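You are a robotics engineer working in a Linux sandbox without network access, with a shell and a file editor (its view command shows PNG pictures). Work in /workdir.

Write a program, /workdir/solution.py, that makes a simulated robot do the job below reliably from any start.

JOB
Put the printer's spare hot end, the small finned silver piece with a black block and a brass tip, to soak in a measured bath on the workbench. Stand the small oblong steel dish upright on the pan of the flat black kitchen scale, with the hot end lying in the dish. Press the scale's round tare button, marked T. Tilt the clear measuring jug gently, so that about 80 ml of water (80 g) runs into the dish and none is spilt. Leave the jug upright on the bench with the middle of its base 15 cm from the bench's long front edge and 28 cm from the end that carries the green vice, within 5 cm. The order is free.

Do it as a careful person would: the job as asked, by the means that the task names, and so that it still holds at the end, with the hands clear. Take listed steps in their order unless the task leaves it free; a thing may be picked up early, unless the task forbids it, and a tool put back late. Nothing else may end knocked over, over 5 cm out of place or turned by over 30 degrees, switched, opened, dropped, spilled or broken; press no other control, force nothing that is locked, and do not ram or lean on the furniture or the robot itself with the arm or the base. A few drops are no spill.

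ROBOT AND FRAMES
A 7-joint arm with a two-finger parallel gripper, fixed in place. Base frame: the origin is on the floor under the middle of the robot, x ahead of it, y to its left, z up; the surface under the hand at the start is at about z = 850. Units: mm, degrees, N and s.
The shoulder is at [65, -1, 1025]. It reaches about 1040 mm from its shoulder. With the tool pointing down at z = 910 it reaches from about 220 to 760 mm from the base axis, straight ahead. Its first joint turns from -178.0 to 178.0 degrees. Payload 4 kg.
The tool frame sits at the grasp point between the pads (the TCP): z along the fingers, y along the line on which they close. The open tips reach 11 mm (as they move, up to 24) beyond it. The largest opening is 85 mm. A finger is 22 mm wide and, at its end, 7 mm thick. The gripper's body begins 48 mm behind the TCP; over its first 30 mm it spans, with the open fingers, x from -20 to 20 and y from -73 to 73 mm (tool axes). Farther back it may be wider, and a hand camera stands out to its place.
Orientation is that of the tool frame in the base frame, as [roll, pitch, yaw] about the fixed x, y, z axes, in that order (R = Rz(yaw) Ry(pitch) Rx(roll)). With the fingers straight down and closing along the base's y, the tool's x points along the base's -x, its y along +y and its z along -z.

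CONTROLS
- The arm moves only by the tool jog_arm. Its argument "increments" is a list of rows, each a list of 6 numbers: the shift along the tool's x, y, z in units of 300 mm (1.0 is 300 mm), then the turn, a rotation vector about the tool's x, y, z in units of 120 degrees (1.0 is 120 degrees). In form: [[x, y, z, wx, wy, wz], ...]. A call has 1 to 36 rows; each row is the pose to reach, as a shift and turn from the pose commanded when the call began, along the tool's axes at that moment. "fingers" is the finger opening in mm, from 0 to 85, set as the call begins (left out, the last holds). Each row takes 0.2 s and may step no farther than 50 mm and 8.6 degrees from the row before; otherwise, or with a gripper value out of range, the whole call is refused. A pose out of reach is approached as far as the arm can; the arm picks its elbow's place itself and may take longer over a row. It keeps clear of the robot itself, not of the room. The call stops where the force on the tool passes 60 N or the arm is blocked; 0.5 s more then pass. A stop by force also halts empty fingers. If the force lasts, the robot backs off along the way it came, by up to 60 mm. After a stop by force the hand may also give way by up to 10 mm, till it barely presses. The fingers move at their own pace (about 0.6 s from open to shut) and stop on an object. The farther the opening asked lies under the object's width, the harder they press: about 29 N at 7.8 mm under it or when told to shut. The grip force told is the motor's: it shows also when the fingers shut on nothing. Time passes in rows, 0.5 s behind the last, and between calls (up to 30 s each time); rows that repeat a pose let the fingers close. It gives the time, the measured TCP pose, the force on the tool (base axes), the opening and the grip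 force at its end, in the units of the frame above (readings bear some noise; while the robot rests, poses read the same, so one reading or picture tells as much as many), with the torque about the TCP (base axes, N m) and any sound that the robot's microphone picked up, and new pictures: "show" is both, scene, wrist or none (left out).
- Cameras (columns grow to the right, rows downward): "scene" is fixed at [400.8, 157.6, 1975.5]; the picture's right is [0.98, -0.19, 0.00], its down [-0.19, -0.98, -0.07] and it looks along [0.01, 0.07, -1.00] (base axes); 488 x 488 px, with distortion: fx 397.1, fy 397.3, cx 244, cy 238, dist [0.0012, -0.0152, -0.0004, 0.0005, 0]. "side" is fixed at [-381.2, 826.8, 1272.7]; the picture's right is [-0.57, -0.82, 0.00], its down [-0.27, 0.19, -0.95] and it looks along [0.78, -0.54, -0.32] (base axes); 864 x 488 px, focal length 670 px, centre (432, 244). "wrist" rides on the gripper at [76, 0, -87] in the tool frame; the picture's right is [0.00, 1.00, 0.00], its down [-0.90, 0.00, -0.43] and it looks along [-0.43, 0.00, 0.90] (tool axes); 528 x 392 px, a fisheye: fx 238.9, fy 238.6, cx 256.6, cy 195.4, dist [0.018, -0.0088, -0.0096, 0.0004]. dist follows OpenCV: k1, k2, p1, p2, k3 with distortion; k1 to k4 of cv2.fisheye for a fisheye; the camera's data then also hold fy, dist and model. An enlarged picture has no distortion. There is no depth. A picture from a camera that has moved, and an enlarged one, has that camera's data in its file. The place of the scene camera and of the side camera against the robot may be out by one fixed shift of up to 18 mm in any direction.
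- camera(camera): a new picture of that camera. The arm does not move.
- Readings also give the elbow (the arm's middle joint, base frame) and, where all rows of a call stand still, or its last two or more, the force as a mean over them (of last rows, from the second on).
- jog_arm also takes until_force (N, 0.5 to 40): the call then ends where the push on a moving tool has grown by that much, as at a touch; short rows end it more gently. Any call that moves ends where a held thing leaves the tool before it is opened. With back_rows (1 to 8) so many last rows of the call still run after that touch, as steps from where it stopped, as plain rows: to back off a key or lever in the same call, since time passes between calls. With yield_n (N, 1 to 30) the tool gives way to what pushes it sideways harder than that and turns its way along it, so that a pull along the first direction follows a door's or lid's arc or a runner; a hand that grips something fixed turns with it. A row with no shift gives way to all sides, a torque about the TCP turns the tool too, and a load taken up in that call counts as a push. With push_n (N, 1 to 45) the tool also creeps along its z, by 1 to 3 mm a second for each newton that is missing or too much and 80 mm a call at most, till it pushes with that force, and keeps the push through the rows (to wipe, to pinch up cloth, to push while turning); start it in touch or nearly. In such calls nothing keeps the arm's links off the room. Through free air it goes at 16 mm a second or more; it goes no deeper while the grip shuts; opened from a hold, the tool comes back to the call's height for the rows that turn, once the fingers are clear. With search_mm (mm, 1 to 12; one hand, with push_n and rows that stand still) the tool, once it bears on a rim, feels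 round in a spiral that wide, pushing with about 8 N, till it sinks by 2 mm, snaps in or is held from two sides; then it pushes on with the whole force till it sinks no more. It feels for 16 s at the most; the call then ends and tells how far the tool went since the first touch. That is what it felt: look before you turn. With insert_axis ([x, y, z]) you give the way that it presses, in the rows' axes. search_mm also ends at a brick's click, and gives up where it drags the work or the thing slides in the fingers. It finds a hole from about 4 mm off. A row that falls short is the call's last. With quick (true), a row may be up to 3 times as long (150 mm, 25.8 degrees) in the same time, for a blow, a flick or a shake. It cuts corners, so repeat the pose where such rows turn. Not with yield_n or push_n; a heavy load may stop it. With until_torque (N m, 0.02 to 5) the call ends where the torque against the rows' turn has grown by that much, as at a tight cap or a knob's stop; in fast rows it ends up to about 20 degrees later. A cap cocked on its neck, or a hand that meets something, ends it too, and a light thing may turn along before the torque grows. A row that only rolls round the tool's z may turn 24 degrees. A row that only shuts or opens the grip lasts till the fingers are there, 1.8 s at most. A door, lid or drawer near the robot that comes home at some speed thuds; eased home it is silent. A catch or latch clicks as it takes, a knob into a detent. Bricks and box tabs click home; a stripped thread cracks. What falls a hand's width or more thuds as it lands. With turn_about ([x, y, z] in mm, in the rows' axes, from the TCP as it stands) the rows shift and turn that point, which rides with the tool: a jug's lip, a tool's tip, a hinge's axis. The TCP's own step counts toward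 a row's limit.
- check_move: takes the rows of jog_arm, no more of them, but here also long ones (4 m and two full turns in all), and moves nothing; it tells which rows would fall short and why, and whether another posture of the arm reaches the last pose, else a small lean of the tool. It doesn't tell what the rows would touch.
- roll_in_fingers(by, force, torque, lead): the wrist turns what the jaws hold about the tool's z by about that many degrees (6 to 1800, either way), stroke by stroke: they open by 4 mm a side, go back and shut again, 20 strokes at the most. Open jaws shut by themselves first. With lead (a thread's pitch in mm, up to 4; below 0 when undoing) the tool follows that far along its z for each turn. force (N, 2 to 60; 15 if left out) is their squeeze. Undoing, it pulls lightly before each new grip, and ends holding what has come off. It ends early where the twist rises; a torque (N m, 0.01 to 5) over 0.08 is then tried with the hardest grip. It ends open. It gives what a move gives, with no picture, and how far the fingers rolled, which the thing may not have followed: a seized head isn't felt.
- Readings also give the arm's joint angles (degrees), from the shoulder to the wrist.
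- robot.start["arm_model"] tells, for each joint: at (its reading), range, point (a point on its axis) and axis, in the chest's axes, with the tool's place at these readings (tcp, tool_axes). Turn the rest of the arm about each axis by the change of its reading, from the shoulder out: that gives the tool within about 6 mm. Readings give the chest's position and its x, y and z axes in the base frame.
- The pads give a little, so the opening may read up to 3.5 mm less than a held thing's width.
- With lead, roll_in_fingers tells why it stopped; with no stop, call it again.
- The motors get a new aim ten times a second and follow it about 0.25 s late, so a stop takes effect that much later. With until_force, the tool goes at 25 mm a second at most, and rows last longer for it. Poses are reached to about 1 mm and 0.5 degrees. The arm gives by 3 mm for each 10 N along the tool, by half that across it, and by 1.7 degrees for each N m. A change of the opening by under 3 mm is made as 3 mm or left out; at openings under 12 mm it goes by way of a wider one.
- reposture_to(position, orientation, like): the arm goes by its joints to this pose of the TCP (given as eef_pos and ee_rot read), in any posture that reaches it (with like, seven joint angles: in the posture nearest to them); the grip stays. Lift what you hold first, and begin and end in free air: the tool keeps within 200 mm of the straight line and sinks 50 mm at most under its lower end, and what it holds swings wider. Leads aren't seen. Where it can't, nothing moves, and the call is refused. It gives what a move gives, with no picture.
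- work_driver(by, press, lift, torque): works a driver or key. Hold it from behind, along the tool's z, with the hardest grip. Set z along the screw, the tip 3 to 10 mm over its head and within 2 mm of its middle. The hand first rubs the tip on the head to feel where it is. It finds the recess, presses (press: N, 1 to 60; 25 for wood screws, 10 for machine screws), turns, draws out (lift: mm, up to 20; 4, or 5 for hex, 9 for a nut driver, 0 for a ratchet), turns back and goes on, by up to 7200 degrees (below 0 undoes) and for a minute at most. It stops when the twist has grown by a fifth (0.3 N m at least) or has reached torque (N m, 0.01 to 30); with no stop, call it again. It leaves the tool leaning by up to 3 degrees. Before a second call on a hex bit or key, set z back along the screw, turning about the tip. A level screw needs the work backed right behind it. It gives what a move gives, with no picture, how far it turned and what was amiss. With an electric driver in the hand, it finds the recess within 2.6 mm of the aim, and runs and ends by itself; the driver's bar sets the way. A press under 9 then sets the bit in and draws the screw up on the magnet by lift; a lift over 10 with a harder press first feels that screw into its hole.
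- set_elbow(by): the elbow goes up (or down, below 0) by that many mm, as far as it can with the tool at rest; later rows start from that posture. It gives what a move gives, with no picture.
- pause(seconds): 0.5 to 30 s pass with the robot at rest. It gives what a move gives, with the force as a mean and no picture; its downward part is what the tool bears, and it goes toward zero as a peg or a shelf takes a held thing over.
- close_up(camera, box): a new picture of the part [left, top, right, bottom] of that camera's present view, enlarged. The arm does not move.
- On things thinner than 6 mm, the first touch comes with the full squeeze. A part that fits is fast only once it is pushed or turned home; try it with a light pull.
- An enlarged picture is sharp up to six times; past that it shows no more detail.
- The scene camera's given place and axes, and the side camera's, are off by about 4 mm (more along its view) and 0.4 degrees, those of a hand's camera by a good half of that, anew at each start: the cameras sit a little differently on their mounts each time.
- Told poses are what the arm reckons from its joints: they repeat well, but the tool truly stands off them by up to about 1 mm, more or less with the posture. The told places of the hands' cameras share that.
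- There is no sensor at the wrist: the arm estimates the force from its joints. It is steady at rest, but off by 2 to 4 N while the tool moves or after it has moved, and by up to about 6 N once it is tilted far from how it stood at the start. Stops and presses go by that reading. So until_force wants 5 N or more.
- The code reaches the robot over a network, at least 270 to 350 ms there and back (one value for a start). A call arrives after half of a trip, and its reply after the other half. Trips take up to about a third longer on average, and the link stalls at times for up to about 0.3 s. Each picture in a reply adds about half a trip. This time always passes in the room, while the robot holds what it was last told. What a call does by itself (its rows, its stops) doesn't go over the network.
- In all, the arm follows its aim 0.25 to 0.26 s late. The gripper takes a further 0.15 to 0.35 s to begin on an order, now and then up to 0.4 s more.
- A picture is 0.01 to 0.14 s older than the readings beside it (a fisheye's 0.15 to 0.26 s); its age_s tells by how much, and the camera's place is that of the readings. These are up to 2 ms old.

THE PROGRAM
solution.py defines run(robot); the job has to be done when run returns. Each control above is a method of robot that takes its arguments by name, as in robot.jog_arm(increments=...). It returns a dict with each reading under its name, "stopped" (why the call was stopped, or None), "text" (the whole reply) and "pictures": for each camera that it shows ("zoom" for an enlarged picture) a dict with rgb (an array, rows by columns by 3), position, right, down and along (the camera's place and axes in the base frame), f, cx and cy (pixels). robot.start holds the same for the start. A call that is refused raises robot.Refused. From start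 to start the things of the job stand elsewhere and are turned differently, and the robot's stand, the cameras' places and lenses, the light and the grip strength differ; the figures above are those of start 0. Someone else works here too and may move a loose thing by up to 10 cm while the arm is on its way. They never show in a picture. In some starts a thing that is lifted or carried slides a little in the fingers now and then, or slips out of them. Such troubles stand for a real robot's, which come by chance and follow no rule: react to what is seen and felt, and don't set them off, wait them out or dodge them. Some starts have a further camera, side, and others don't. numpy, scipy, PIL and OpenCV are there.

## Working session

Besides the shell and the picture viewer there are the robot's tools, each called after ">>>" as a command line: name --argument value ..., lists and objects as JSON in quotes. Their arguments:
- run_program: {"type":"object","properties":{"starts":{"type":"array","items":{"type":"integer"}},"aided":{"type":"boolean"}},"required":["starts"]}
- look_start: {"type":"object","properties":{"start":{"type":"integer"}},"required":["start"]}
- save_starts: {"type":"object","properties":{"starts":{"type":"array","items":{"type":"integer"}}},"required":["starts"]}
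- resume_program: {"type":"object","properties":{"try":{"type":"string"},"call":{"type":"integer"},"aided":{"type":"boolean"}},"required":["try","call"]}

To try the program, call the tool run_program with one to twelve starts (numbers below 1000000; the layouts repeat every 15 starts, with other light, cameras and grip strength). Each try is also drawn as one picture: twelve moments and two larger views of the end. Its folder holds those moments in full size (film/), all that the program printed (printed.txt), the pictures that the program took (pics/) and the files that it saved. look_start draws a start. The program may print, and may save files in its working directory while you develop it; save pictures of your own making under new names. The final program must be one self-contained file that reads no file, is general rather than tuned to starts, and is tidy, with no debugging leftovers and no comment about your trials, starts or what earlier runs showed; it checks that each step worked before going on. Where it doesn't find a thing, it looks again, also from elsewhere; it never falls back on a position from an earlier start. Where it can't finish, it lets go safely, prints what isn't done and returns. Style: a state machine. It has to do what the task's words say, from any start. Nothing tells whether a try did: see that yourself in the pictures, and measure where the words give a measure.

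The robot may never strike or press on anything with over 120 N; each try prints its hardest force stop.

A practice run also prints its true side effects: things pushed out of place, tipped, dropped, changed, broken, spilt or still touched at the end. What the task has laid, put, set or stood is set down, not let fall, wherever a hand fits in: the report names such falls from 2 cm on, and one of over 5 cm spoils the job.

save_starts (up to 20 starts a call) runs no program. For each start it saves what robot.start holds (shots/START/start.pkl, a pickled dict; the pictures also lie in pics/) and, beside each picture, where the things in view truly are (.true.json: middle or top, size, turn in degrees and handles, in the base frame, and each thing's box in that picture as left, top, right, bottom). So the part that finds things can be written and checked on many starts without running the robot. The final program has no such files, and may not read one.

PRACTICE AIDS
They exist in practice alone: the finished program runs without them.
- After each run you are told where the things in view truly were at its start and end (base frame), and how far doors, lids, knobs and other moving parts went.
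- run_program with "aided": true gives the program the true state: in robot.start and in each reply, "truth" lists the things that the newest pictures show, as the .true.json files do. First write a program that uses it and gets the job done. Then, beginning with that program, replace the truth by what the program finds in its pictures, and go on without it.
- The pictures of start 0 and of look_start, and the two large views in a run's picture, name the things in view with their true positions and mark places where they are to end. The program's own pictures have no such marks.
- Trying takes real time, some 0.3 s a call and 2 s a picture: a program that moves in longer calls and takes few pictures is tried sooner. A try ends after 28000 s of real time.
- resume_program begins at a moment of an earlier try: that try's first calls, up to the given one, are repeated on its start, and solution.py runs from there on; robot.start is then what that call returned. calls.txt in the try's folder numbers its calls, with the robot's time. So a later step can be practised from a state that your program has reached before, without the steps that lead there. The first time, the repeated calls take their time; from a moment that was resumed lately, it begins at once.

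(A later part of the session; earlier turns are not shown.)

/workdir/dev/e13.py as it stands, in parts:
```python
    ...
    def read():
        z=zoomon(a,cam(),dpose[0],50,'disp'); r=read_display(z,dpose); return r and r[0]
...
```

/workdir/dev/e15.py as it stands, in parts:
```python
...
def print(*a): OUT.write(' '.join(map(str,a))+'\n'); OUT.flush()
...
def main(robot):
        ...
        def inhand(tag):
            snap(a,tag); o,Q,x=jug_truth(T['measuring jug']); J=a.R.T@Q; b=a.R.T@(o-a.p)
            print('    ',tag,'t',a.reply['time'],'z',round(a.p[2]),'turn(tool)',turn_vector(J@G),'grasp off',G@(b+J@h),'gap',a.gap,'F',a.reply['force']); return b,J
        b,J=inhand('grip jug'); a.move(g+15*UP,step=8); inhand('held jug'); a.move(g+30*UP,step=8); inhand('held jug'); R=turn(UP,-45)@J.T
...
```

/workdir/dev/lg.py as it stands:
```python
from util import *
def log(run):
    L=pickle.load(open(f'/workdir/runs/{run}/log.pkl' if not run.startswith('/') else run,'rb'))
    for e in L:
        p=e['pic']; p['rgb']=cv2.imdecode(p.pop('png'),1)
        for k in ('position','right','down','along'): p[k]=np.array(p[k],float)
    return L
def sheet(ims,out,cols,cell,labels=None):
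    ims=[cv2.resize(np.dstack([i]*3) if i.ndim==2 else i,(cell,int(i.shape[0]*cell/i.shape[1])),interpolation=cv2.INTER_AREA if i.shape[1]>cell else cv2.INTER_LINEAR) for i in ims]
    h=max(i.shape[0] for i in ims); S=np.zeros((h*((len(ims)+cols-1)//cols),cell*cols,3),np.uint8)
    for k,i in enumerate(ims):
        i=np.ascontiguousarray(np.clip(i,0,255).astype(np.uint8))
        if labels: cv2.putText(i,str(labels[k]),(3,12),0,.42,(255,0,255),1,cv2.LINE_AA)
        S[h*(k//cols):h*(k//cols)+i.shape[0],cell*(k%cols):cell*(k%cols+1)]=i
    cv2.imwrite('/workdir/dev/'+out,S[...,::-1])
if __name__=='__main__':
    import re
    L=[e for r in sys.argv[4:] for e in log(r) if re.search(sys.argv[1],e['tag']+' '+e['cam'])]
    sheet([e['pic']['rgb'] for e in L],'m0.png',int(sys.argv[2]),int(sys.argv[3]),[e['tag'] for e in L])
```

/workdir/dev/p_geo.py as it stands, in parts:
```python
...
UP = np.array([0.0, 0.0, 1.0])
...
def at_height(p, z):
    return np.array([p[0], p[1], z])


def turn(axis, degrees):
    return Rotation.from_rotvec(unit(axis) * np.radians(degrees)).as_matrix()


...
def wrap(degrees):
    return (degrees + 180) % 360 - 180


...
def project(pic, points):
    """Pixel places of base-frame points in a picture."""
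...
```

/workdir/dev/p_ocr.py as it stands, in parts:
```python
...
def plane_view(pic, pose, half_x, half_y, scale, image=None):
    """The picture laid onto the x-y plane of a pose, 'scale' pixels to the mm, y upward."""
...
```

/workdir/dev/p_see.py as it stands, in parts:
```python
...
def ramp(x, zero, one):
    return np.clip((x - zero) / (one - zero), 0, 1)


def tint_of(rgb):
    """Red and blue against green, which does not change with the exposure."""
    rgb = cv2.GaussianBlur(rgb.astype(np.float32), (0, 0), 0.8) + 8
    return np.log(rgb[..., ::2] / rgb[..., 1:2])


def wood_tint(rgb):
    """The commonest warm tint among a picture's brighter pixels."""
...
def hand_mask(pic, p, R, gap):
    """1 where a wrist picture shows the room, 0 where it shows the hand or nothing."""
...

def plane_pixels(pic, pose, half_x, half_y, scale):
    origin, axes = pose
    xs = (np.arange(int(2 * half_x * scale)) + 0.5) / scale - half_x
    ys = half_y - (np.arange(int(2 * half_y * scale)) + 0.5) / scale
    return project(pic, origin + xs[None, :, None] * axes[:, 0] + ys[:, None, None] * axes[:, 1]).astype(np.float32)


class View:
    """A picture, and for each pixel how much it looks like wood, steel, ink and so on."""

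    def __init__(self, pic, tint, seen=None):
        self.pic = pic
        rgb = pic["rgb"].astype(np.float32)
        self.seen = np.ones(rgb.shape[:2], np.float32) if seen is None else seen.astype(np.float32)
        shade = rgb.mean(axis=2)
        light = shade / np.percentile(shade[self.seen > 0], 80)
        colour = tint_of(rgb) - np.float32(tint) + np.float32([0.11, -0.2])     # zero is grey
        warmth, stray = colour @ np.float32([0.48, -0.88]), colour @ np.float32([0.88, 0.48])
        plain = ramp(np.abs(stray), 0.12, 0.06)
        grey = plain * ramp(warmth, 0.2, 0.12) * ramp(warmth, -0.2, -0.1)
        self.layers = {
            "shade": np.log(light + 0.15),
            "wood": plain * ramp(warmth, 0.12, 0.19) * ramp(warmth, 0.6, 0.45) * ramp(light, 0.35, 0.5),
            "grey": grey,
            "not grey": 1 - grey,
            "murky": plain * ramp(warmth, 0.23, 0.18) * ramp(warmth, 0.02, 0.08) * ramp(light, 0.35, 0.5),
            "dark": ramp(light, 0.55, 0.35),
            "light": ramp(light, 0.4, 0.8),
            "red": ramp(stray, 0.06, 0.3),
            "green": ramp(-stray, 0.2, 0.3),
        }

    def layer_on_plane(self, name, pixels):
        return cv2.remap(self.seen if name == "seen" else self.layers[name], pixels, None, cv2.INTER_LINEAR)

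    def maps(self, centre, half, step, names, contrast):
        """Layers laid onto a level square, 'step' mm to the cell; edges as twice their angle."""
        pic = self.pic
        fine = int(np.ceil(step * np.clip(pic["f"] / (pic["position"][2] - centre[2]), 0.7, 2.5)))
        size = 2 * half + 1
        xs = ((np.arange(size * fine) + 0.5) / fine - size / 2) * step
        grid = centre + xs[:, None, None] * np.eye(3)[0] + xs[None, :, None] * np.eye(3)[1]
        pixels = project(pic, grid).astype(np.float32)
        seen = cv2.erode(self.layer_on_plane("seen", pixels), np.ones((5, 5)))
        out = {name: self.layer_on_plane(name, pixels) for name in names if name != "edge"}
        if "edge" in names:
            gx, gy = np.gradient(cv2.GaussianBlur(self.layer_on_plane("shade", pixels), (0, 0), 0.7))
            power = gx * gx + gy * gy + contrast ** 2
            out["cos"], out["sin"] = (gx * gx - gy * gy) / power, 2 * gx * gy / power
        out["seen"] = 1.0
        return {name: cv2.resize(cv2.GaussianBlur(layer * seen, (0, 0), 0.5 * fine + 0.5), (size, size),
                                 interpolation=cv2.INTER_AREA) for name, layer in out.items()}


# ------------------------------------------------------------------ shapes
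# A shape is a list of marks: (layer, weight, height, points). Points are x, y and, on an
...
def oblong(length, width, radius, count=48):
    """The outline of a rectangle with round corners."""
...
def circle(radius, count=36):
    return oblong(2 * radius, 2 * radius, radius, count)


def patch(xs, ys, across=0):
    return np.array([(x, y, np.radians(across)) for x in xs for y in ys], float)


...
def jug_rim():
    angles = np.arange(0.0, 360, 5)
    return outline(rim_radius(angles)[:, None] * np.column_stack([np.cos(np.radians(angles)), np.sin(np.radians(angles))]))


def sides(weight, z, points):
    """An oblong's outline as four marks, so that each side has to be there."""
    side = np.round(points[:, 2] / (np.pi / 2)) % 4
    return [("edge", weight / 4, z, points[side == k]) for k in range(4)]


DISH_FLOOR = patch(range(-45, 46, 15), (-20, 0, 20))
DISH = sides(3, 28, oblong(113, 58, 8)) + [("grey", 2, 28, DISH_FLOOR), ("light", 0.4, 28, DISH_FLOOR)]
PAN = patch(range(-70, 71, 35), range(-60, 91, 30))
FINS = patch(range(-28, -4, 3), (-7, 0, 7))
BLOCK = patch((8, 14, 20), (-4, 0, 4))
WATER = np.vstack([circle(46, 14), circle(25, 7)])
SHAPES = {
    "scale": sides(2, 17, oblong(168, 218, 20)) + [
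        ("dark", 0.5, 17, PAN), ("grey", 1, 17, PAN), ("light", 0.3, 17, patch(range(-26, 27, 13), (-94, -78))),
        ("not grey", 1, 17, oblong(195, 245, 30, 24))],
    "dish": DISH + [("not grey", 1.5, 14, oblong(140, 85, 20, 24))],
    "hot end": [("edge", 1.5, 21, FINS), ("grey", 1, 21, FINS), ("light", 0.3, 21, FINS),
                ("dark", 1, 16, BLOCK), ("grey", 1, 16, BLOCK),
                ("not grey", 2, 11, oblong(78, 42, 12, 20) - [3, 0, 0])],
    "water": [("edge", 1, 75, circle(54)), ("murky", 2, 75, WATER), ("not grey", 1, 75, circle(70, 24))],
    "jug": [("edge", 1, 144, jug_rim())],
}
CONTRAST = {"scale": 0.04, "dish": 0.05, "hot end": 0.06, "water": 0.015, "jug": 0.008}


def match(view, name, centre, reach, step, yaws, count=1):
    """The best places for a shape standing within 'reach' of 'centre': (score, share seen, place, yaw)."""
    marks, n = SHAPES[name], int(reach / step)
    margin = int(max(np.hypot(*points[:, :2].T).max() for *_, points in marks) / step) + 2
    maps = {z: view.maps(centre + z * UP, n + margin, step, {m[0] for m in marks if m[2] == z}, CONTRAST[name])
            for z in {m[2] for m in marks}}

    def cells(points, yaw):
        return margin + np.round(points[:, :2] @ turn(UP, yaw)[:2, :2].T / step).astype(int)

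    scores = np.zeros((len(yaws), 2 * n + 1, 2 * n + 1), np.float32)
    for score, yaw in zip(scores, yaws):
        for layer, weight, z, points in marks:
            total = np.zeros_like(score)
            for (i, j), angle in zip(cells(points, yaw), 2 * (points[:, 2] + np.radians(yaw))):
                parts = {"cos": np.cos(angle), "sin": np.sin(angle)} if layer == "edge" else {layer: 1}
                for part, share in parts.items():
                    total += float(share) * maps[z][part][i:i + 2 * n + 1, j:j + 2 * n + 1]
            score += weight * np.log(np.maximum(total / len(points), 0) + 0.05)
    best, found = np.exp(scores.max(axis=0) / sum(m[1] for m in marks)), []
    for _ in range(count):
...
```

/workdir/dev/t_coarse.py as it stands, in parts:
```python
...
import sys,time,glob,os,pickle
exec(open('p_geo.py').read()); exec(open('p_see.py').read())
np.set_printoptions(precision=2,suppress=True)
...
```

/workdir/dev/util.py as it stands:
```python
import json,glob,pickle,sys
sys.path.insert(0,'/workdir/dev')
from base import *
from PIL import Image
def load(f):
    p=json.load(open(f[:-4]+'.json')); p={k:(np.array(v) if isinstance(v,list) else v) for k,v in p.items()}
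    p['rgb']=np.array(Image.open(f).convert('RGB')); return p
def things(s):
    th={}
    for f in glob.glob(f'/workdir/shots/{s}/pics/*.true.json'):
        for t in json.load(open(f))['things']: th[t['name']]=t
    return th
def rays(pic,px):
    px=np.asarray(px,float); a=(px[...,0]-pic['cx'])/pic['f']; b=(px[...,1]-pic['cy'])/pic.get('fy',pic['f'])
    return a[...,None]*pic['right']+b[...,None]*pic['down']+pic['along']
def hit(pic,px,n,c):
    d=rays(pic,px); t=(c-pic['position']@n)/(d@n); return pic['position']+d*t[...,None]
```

View /workdir/dev/m0.png

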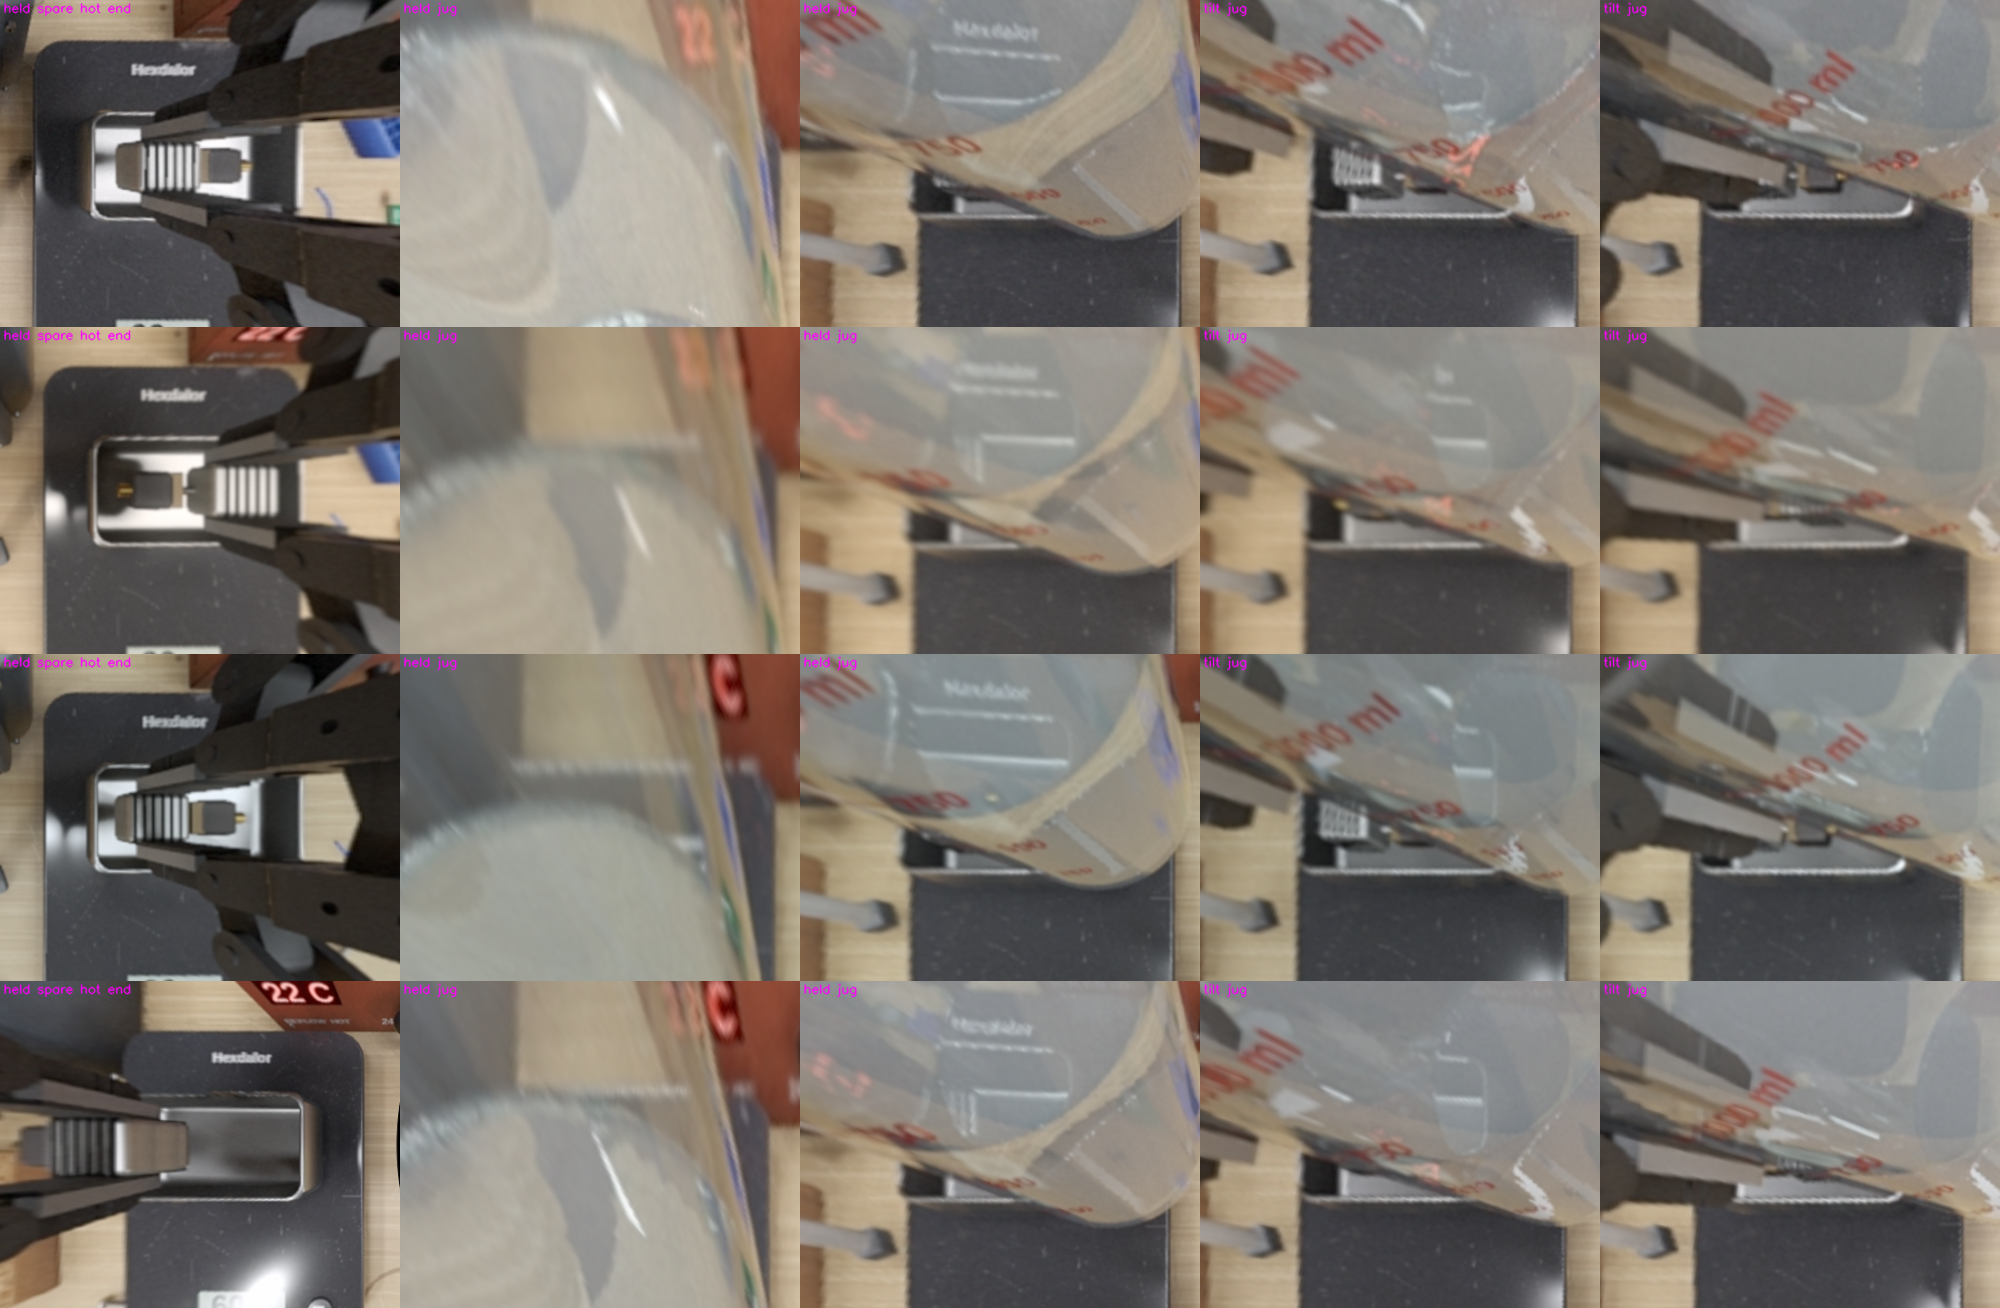

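```bash
cd /workdir/runs; for s in 0 11 12 22 25 28; do echo == $s; grep -E "jug t " 019_start$s/out.txt | grep -v "^jug" | awk '{$1=$1};1' | sed 's/turn(tool)//; s/grasp off//' | cut -c1-125 | awk 'NR==1||NR%2==0'; done
```

```text
== 0
grip jug t 110.8 z 973  [ 1.37 -0.45 2.08]  [1.03 0.69 1.15] gap 8.4 F [-0.6, 2.3, 0.7]
held jug t 112.9 z 987  [ 1.67 -0.51 1.86]  [ 0.02 -1.15 1.02] gap 8.4 F [-2.5, 2.1, -10.1]
held jug t 119.5 z 1003  [ 0.6 -0.12 2.27]  [0.46 1.18 1.55] gap 8.4 F [-0.4, 1.5, -10.3]
held jug t 128.8 z 1002  [ 0.68 -3. 0.8 ]  [ 1.03 1.27 -1.28] gap 6.6 F [-2.3, 1.5, -9.0]
held jug t 134.8 z 1030  [-1.26 -2.03 1.73]  [0.6 3.7 0.84] gap 6.6 F [-1.6, 1.0, -9.8]
tilt jug t 142.1 z 1025  [-3.99 -0.39 3.7 ]  [-0.24 7.24 3.96] gap 6.6 F [-0.9, -0.2, -10.9]
tilt jug t 149.5 z 1026  [ 1.48 -3.75 0.14]  [ 0.48 0.5 -1.7 ] gap 6.6 F [0.1, 1.3, -9.0]
tilt jug t 156.9 z 1025  [-8. -5.57 1.77]  [2.13 9.85 4.01] gap 5.6 F [1.2, 0.6, -9.1]
tilt jug t 164.3 z 1025  [ 0.3 -10.09 -2.63]  [ 2.26 0.79 -4.92] gap 5.6 F [0.2, 0.3, -10.2]
held jug t 180.9 z 1007  [ 0.27 -9.92 -2.53]  [ 0.99 1.12 -6. ] gap 5.6 F [-1.5, 0.9, -10.2]
== 11
grip jug t 160.4 z 972  [ 1.78 -0.64 2.45]  [0.08 0.33 1.56] gap 7.9 F [0.8, 0.9, 2.1]
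held jug t 162.7 z 987  [ 1.54 -0.9 2.56]  [0.74 0.55 2.7 ] gap 7.9 F [-1.8, -0.9, -7.6]
held jug t 168.7 z 1003  [ 1.73 -1.11 2.75]  [0.2 0.55 1.65] gap 7.9 F [-0.7, -0.5, -7.1]
held jug t 178.2 z 1004  [ 1.35 -0.3 2.98]  [0.45 1.7 1.75] gap 7.9 F [-0.6, -0.8, -7.0]
held jug t 184.1 z 1031  [0.89 0.02 2.91]  [0.57 1.24 2.27] gap 7.9 F [-2.0, -1.2, -6.9]
tilt jug t 191.9 z 1023  [ 2.72 -0.92 1.97]  [ 0.85 -0.5 0.18] gap 7.9 F [-0.9, -0.9, -6.6]
tilt jug t 199.3 z 1024  [ 2.91 -1.31 1.72]  [-0.52 -0.98 -0.68] gap 7.9 F [0.2, -0.7, -5.8]
tilt jug t 206.8 z 1023  [ 3.06 -1.74 1.68]  [ 0.63 -0.28 0.41] gap 7.9 F [-0.7, -1.5, -6.7]
tilt jug t 214.4 z 1024  [ 2.89 -1.52 1.87]  [0.85 0.02 0.6 ] gap 7.9 F [-0.3, -1.6, -6.7]
held jug t 231.6 z 997  [ 1.19 -4.13 2.08]  [0.02 1.79 1.31] gap 6.9 F [-2.3, 0.4, -6.2]
== 12
grip jug t 123.3 z 972  [ 1.97 -0.41 2.73]  [0.84 0.64 1.56] gap 8.1 F [1.9, 0.1, 0.1]
held jug t 125.3 z 987  [1.46 0.03 3.31]  [-0.3 1.31 2.54] gap 8.4 F [2.1, -1.6, -9.4]
held jug t 131.3 z 1003  [ 2.18 -1.21 2.84]  [1.35 0.75 2.15] gap 8.4 F [0.8, 0.1, -8.9]
held jug t 141.1 z 1003  [1.25 0.17 3.49]  [-0.39 1.58 2.69] gap 8.4 F [1.7, 0.1, -8.2]
held jug t 147.2 z 1032  [ 1.87 -1.17 2.97]  [0.44 0.75 2.14] gap 8.4 F [1.1, -0.6, -9.0]
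tilt jug t 154.8 z 1023  [ 1.32 -0.13 3.16]  [1.03 0.78 2.9 ] gap 8.1 F [1.3, -1.2, -9.3]
tilt jug t 162.6 z 1024  [0.55 0.13 3.67]  [-0.37 2.7 4.16] gap 8.1 F [0.6, 0.2, -9.2]
tilt jug t 170.3 z 1024  [ 0.56 -0.49 3.3 ]  [1.35 1.42 3.98] gap 8.1 F [0.4, -1.1, -7.5]
tilt jug t 178.0 z 1024  [ 1.73 -0.47 2.8 ]  [-0.04 1.4 2.19] gap 8.1 F [1.1, -0.8, -9.0]
held jug t 195.1 z 999  [ 1.91 -1.05 2.49]  [-0.05 0.77 1.86] gap 8.1 F [-0.1, 0.2, -9.3]
== 22
grip jug t 118.3 z 973  [ 1.65 -0.2 2.83]  [0.79 0.62 1.96] gap 8.1 F [0.0, 2.2, 2.1]
held jug t 120.4 z 986  [ 2.35 -0.36 2.63]  [-0.45 0.92 1.23] gap 8.1 F [-2.1, 2.3, -7.6]
held jug t 126.4 z 1004  [0.95 0.16 3.32]  [-0.13 1.29 1.98] gap 8.1 F [-0.7, 2.2, -6.3]
held jug t 136.4 z 1005  [-0.51 -5.29 -0.43]  [ 0.73 2.35 -2.04] gap 5.9 F [-0.8, 0.2, -7.7]
held jug t 142.6 z 1030  [-0.13 -5.51 -1.15]  [ 1.58 1.33 -2.63] gap 5.9 F [-2.1, 0.0, -8.0]
tilt jug t 150.3 z 1028  [ 1.18 -5.81 -1.92]  [ 0.94 0.58 -3.82] gap 5.9 F [0.8, 0.9, -7.4]
tilt jug t 158.2 z 1027  [ 1.13 -6.05 -1.92]  [ 0.89 0.42 -4.3 ] gap 5.9 F [0.3, 1.4, -8.7]
tilt jug t 166.9 z 1027  [ 0.09 -4.99 -1.38]  [ 0.5 0.93 -3.88] gap 5.9 F [-0.2, -0.6, -7.6]
tilt jug t 174.6 z 1027  [-0.78 -5. -0.69]  [ 1.2 2.44 -2.22] gap 5.9 F [-1.5, 1.2, -7.6]
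held jug t 192.5 z 1005  [ 0.47 -7.29 -1.43]  [-0.53 2.53 -8.77] gap 5.5 F [-2.5, 2.0, -8.0]
== 25
grip jug t 114.3 z 973  [ 2.24 -0.57 3.17]  [0.57 1.62 1.16] gap 7.9 F [0.5, 1.3, 2.0]
held jug t 117.1 z 987  [ 1.8 -1.01 3.35]  [1.35 1.37 1.82] gap 8.3 F [0.1, -0.1, -10.5]
held jug t 123.1 z 1003  [ 2.19 -0.88 2.93]  [0.6 0.68 0.64] gap 8.3 F [1.4, 2.6, -8.5]
held jug t 133.5 z 1003  [-2.24 -3.54 1.75]  [2.03 4.43 3.14] gap 6.5 F [0.9, 0.5, -8.4]
held jug t 139.8 z 1031  [-2.24 -3.21 1.9 ]  [1.02 4.69 2.35] gap 6.5 F [-0.1, -0.8, -8.5]
tilt jug t 147.3 z 1023  [ 0.8 -6.32 -1.67]  [ 1.08 1.35 -2.89] gap 6.1 F [-0.6, 0.5, -7.8]
tilt jug t 154.8 z 1023  [ 0.57 -6.54 -1.68]  [ 1.45 0.75 -2.29] gap 6.1 F [-0.5, 0.2, -8.1]
tilt jug t 162.4 z 1024  [ 0.88 -7.05 -1.61]  [ 2.27 1.41 -2.99] gap 6.1 F [-0.4, 0.7, -8.4]
tilt jug t 170.0 z 1024  [ 0.72 -6.9 -1.33]  [ 1.78 1.93 -3.12] gap 6.1 F [0.4, 0.7, -8.7]
held jug t 187.1 z 1004  [ 0.59 -7.05 -1.41]  [ 1.57 0.84 -2.56] gap 6.1 F [-0.1, 0.8, -8.6]
== 28
grip jug t 118.8 z 973  [ 1.95 -0.32 1.34]  [ 0.46 -0.47 -0.62] gap 8.5 F [1.5, 0.4, 1.2]
held jug t 121.0 z 986  [ 1.14 -0.83 1.86]  [ 0.74 -0.85 1.98] gap 8.5 F [0.9, -0.5, -8.0]
held jug t 127.2 z 1004  [ 1.72 -1.03 1.67]  [ 0.89 -0.46 0.22] gap 8.5 F [0.2, -2.0, -7.9]
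held jug t 136.9 z 1004  [ 1.72 -1.07 1.53]  [1.97 0.14 0.59] gap 8.5 F [-1.0, -0.7, -9.4]
held jug t 143.4 z 1033  [ 1.74 -0.82 1.38]  [ 0.7 0.29 -0.66] gap 8.0 F [1.3, -3.2, -8.6]
tilt jug t 151.1 z 1027  [ 1.99 -1.83 0.92]  [ 1.64 -0.95 -0.04] gap 8.0 F [2.0, -0.2, -7.1]
tilt jug t 159.0 z 1026  [ 1.53 -1.33 0.61]  [ 1.46 -0.69 -0.63] gap 8.0 F [1.0, 0.9, -8.1]
tilt jug t 166.7 z 1027  [ 0.88 -1.27 0.75]  [ 1.46 -0.82 -0.3 ] gap 8.0 F [-0.1, -0.9, -7.2]
tilt jug t 174.6 z 1026  [ 1.72 -2.39 0.59]  [ 1.94 -0.19 0.25] gap 8.0 F [1.6, 0.3, -7.6]
held jug t 192.0 z 1001  [ 0.89 -2.11 0.26]  [ 1.26 -1.22 0.57] gap 7.5 F [0.1, -0.3, -8.4]
```

```bash
cd /workdir/dev; cp p_see.py p_see_old.py; python - <<'E'
s=open('p_see.py').read()
a=s.index("def plane_pixels"); 
s=s[:a]+'''class View:
    """A picture, and for each pixel how much it looks like wood, steel, ink and so on."""

    def __init__(self, pic, tint, seen=None):
        self.pic = pic
        rgb = pic["rgb"].astype(np.float32)
        seen = np.ones(rgb.shape[:2], np.float32) if seen is None else seen.astype(np.float32)
        shade = rgb.mean(axis=2)
        light = shade / np.percentile(shade[seen > 0] if seen.any() else shade, 80).clip(1)
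        colour = tint_of(rgb) - np.float32(tint) + np.float32([0.11, -0.2])     # zero is grey
        warmth, stray = colour @ np.float32([0.48, -0.88]), colour @ np.float32([0.88, 0.48])
        plain = ramp(np.abs(stray), 0.12, 0.06)
        grey = plain * ramp(warmth, 0.2, 0.12) * ramp(warmth, -0.2, -0.1)
        self.layers = {
            "seen": seen,
            "shade": np.log(light + 0.15),
            "wood": plain * ramp(warmth, 0.12, 0.19) * ramp(warmth, 0.6, 0.45) * ramp(light, 0.35, 0.5),
            "grey": grey,
            "not grey": 1 - grey,
            "murky": plain * ramp(warmth, 0.23, 0.18) * ramp(warmth, 0.02, 0.08) * ramp(light, 0.35, 0.5),
            "dark": ramp(light, 0.55, 0.35),
            "light": ramp(light, 0.4, 0.8),
            "red": ramp(stray, 0.06, 0.3),
            "green": ramp(-stray, 0.2, 0.3),
        }

    def sample(self, name, points):
        """A layer at a grid of base-frame points."""
        return cv2.remap(self.layers[name], project(self.pic, points).astype(np.float32), None, cv2.INTER_LINEAR)

    def maps(self, centre, half, step, names, contrast=1):
        """Layers laid onto a level square, 'step' mm to the cell; edges as twice their angle."""
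        fine = int(np.ceil(step * np.clip(self.pic["f"] / (self.pic["position"][2] - centre[2]), 0.5, 2.5)))
        size = 2 * half + 1
        xs = ((np.arange(size * fine) + 0.5) / fine - size / 2) * step
        grid = centre + xs[:, None, None] * np.eye(3)[0] + xs[None, :, None] * np.eye(3)[1]
        pixels = project(self.pic, grid).astype(np.float32)
        out = {name: cv2.remap(self.layers[name], pixels, None, cv2.INTER_LINEAR)
               for name in {"seen", "shade", *names} if name in self.layers}
        seen, shade = cv2.erode(out.pop("seen"), np.ones((5, 5))), cv2.GaussianBlur(out.pop("shade"), (0, 0), 0.7)
        if "edge" in names:
            gx, gy = np.gradient(shade)
            power = gx * gx + gy * gy + contrast ** 2
            out["cos"], out["sin"] = (gx * gx - gy * gy) / power, 2 * gx * gy / power
        if "crest" in names:
            relief = (shade - cv2.GaussianBlur(shade, (0, 0), 2 * fine / step)) / contrast
            out["crest"], out["groove"] = ramp(relief, 0.3, 1.3), ramp(-relief, 0.3, 1.3)
        out = {name: layer * seen for name, layer in out.items()}
        out["hidden"] = 1 - seen
        return {name: cv2.resize(cv2.GaussianBlur(layer, (0, 0), 0.5 * fine + 0.3), (size, size),
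                                 interpolation=cv2.INTER_AREA) for name, layer in out.items()}


'''+s[s.index("# ------------------------------------------------------------------ shapes"):s.index("DISH_FLOOR")]+'''DISH_FLOOR = patch(range(-45, 46, 15), (-20, 0, 20))
DISH_RIM = oblong(113, 58, 8)
PAN = patch(range(-70, 71, 35), range(-60, 91, 30))
FINS = patch(range(-28, -4, 3), (-7, 0, 7))
GROOVES = patch(range(-29, -8, 4), (-7, -2, 2, 7))
BLOCK = patch((10, 15, 20), (-4, 0, 4))
WATER = np.vstack([circle(46, 14), circle(25, 7)])
HOT_END = [("grey", 1, 21, FINS), ("dark", 1, 17, BLOCK), ("grey", 0.5, 17, BLOCK)]
STRIPES = [("groove", 1.5, 21, GROOVES), ("crest", 1.5, 21, GROOVES + [2, 0, 0]), ("edge", 1, 21, GROOVES + [1, 0, 0])]
SCALE = sides(2, 17, oblong(168, 218, 20)) + [
    ("dark", 0.5, 17, PAN), ("grey", 1, 17, PAN), ("light", 0.3, 17, patch(range(-26, 27, 13), (-94, -78))),
    ("not grey", 1, 17, oblong(195, 245, 30, 24))]
DISH = sides(3, 28, DISH_RIM) + [("grey", 2, 28, DISH_FLOOR), ("light", 0.2, 28, DISH_FLOOR)]

# name: marks, the least contrast of an edge, and the search's steps in mm and in degrees
SHAPES = {
    "scale": (SCALE, 0.04, 5, 6),
    "scale, close": (SCALE + sides(1, 17, oblong(61, 25, 1, 28) + [0, -86, 0]), 0.04, 1.2, 1),
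    "dish": (DISH + [("not grey", 1.5, 14, oblong(140, 85, 20, 24))], 0.05, 3, 6),
    "dish, close": (DISH + [("crest", 1.5, 28, DISH_RIM), ("not grey", 1.5, 14, oblong(140, 85, 20, 24))], 0.05, 1, 1.5),
    "hot end": (HOT_END + [("edge", 0.7, 21, part) for part in np.split(FINS, 2)] + [
        ("light", 0.3, 21, FINS), ("wood", 2, 11, oblong(82, 46, 12, 20) - [3, 0, 0])], 0.06, 2, 12),
    "hot end, close": (HOT_END + STRIPES, 0.06, 0.7, 2),
    "water": ([("edge", 1, 75, circle(54)), ("murky", 2, 75, WATER), ("not grey", 1, 75, circle(70, 24))], 0.015, 4, 360),
    "jug": ([("edge", 1, 144, jug_rim())], 0.008, 2, 4),
    "jug, close": ([("edge", 1, 144, jug_rim())], 0.008, 1, 1),
}


def match(view, shape, centre, reach, yaw=0, swing=180, count=1):
    """The best places for a shape that stands within 'reach' of 'centre': (score, place, yaw)."""
    marks, contrast, step, spin = SHAPES[shape]
    n, yaws = int(reach / step), yaw + np.arange(-swing, swing + 0.1, spin)
    margin = int(max(np.hypot(*points[:, :2].T).max() for *_, points in marks) / step) + 2
    maps = {z: view.maps(centre + z * UP, n + margin, step, {m[0] for m in marks if m[2] == z}, contrast)
            for z in {m[2] for m in marks}}
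    scores = np.zeros((len(yaws), 2 * n + 1, 2 * n + 1), np.float32)
    for score, yaw in zip(scores, yaws):
        for layer, weight, z, points in marks:
            total = np.zeros_like(score)
            cells = margin + np.round(points[:, :2] @ turn(UP, yaw)[:2, :2].T / step).astype(int)
            for (i, j), angle in zip(cells, 2 * (points[:, 2] + np.radians(yaw))):
                parts = {"cos": np.cos(angle), "sin": np.sin(angle)} if layer == "edge" else {layer: 1}
                for part, share in {"hidden": 0.3, **parts}.items():
                    total += float(share) * maps[z][part][i:i + 2 * n + 1, j:j + 2 * n + 1]
            score += weight * np.log(np.maximum(total / len(points), 0) + 0.05)
    best, found = np.exp(scores.max(axis=0) / sum(m[1] for m in marks)), []
    for _ in range(count):
        i, j = np.unravel_index(best.argmax(), best.shape)
        found.append((float(best[i, j]), centre + step * np.array([i - n, j - n, 0]), yaws[scores[:, i, j].argmax()]))
        rows, cols = np.indices(best.shape)
        best[np.hypot(rows - i, cols - j) * step < 30] = 0
    return found


def locate(view, shape, centre, reach, yaw=0, swing=180):
    """A rough search, and a close one round each of its best places: (score, place, yaw)."""
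    _, _, step, spin = SHAPES[shape]
    return max((match(view, shape + ", close", place, 3 * step, yaw, 1.5 * spin)[0]
                for _, place, yaw in match(view, shape, centre, reach, yaw, swing, count=3)), key=lambda found: found[0])
'''
open('p_see.py','w').write(s)
E
cat > t_lib.py <<'E'
from lg import log,load,sheet
import sys,time,glob,os,pickle,re
for f in ('p_geo.py','p_see.py','p_ocr.py'): exec(open('/workdir/dev/'+f).read())
np.set_printoptions(precision=1,suppress=True,linewidth=170)
TN={'scale':'kitchen scale','dish':'steel dish','hot end':'spare hot end','water':'measuring jug','jug':'measuring jug'}
R18=[f'018_start{s}' for s in (0,1,2,4,7,8,12,14)]; R19=[f'019_start{s}' for s in (0,2,4,8,11,12,21,22,24,25,28,33)]
def true_pose(name,t):
    c=np.array(t['centre'],float)
    if name in('water','jug'): c=c-13.5*turn(UP,t['yaw'])[:,0]
    return at_height(c,t['foot_top_z'][0]),t['yaw']
def logT(r):
    L=log(r); T={}
    for e in L: T.update(e['truth']); e['T']=dict(T)
    tint=wood_tint([e for e in L if e['tag'].startswith('look')][0]['pic']['rgb'])
    for e in L: e['tint']=tint
    return L
def view_of(e): return View(e['pic'],e['tint'],hand_mask(e['pic'],e['p'],e['R'],e['gap']) if e['cam'] in('wrist','zoom') else None)
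def err(name,f,P,yaw):
    dy=wrap(f[2]-yaw)
    if 'dish' in name: dy=wrap(2*dy)/2
    return np.linalg.norm((f[1]-P)[:2]),dy
E
cat > t1.py <<'E'
from t_lib import *
name=sys.argv[1]
for r in ['014_start3','016_start5']+R18:
    L=logT(r); E=[e for e in L if e['tag'].startswith('lookz')]
    t0=time.time(); P,yaw=true_pose(name,E[-1]['T'][TN[name]]); good=[];bad=[]
    for e in E:
        v=view_of(e); c=at_height(e['pic']['position'],850)
        for f in match(v,name,c,330,count=3):
            g=match(v,name+', close',f[1],3*SHAPES[name][2],f[2],1.5*SHAPES[name][3])[0]
            d,dy=err(name,g,P,yaw)
            (good if d<25 else bad).append((round(f[0],2),round(g[0],2),round(d),round(dy)))
    print(r,name,'good',sorted(good)[::-1],'bad',max(b[0] for b in bad),max(b[1] for b in bad),'%.1fs'%(time.time()-t0))
E
(python t1.py 'hot end' > o1.txt &  python t1.py dish > o2.txt; wait); python t1.py scale; cat o1.txt o2.txt
```

```text
014_start3 scale good [(0.74, 0.89, 7, 0), (0.48, 0.49, 16, 0)] bad 0.49 0.48 1.5s
016_start5 scale good [(0.72, 0.9, 3, 0), (0.48, 0.49, 20, 0)] bad 0.5 0.49 1.3s
018_start0 scale good [(0.7, 0.73, 6, 0), (0.49, 0.48, 10, -180)] bad 0.54 0.53 2.0s
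018_start1 scale good [(0.7, 0.83, 0, 0)] bad 0.53 0.57 2.1s
018_start2 scale good [(0.73, 0.92, 6, 0), (0.54, 0.58, 6, 0), (0.51, 0.49, 24, -93), (0.5, 0.41, 24, 91)] bad 0.59 0.52 2.0s
018_start4 scale good [(0.72, 0.92, 2, 0), (0.57, 0.63, 2, -1)] bad 0.55 0.5 2.0s
018_start7 scale good [(0.71, 0.81, 4, 0)] bad 0.54 0.55 1.5s
018_start8 scale good [(0.7, 0.64, 3, 0), (0.61, 0.68, 2, -1)] bad 0.53 0.51 1.5s
018_start12 scale good [(0.71, 0.83, 2, 0)] bad 0.54 0.56 1.8s
018_start14 scale good [(0.71, 0.75, 1, 0), (0.49, 0.48, 7, -180)] bad 0.55 0.53 2.1s
014_start3 hot end good [(0.56, 0.43, 0, 1)] bad 0.66 0.56 2.9s
016_start5 hot end good [(0.55, 0.52, 9, -2)] bad 0.61 0.56 1.8s
018_start0 hot end good [(0.75, 0.77, 3, 0), (0.7, 0.65, 6, 0), (0.6, 0.63, 11, 10)] bad 0.66 0.6 2.7s
018_start1 hot end good [(0.77, 0.76, 1, 0), (0.68, 0.75, 3, 0), (0.68, 0.7, 3, 2)] bad 0.66 0.6 2.7s
018_start2 hot end good [(0.63, 0.5, 6, 3)] bad 0.7 0.59 3.1s
018_start4 hot end good [(0.77, 0.8, 3, 1), (0.74, 0.74, 7, -1)] bad 0.68 0.6 3.3s
018_start7 hot end good [(0.77, 0.8, 4, -3), (0.76, 0.87, 6, -3), (0.73, 0.74, 3, -1)] bad 0.66 0.61 2.8s
018_start8 hot end good [(0.68, 0.69, 2, -1), (0.65, 0.64, 1, -1)] bad 0.68 0.59 2.9s
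018_start12 hot end good [(0.68, 0.78, 5, 0), (0.65, 0.64, 2, 0), (0.64, 0.68, 5, 0)] bad 0.65 0.61 2.8s
018_start14 hot end good [(0.75, 0.77, 1, -1), (0.72, 0.69, 3, 3)] bad 0.66 0.6 3.0s
014_start3 dish good [(0.78, 0.83, 5, -2), (0.69, 0.72, 3, 0), (0.41, 0.39, 23, -4)] bad 0.49 0.48 3.0s
016_start5 dish good [] bad 0.47 0.48 2.0s
018_start0 dish good [(0.8, 0.82, 3, 0)] bad 0.58 0.58 2.4s
018_start1 dish good [(0.8, 0.81, 3, 0)] bad 0.56 0.57 2.3s
018_start2 dish good [(0.78, 0.79, 6, 0), (0.47, 0.44, 22, -2)] bad 0.53 0.54 2.3s
018_start4 dish good [(0.78, 0.81, 2, 0), (0.77, 0.8, 3, 0)] bad 0.53 0.55 2.1s
018_start7 dish good [(0.68, 0.68, 4, 0), (0.53, 0.54, 3, 0)] bad 0.57 0.57 2.4s
018_start8 dish good [(0.77, 0.85, 3, 0), (0.74, 0.8, 2, -1)] bad 0.51 0.52 2.5s
018_start12 dish good [(0.62, 0.63, 2, 0), (0.58, 0.62, 2, -1), (0.53, 0.55, 3, -1), (0.52, 0.54, 25, -1)] bad 0.57 0.57 2.8s
018_start14 dish good [(0.8, 0.84, 1, 0)] bad 0.6 0.59 3.1s
```

```bash
cd /workdir/dev; cat > t2.py <<'E'
from t_lib import *
name='hot end'; ims=[];lab=[]
for r in ['014_start3','016_start5','018_start2','018_start8','018_start0']:
    L=logT(r); E=[e for e in L if e['tag'].startswith('lookz')]
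    P,yaw=true_pose(name,E[-1]['T'][TN[name]]); A=[]
    for e in E:
        v=view_of(e); c=at_height(e['pic']['position'],850)
        for f in match(v,name,c,330,count=3):
            g=match(v,name+', close',f[1],3*SHAPES[name][2],f[2],1.5*SHAPES[name][3])[0]
            A.append((err(name,g,P,yaw)[0]<25,f[0],g,e))
    good=sorted([a for a in A if a[0]],key=lambda a:-a[1])[:1]; bad=sorted([a for a in A if not a[0]],key=lambda a:-a[1])[:3]+sorted([a for a in A if not a[0]],key=lambda a:-a[2][0])[:2]
    for ok,s,g,e in good+bad:
        ims.append(plane_view(e['pic'],(g[1]+21*UP,turn(UP,g[2])),70,45,2.2)); lab.append('%s %s %.2f %.2f'%(r[4:],ok,s,g[0]))
sheet(ims,'m0.png',6,308,lab)
E
python t2.py; python lg.py 'lookz' 3 400 016_start5; cp m0.png m1.png; python t2.py
```

```text
(no output)
```

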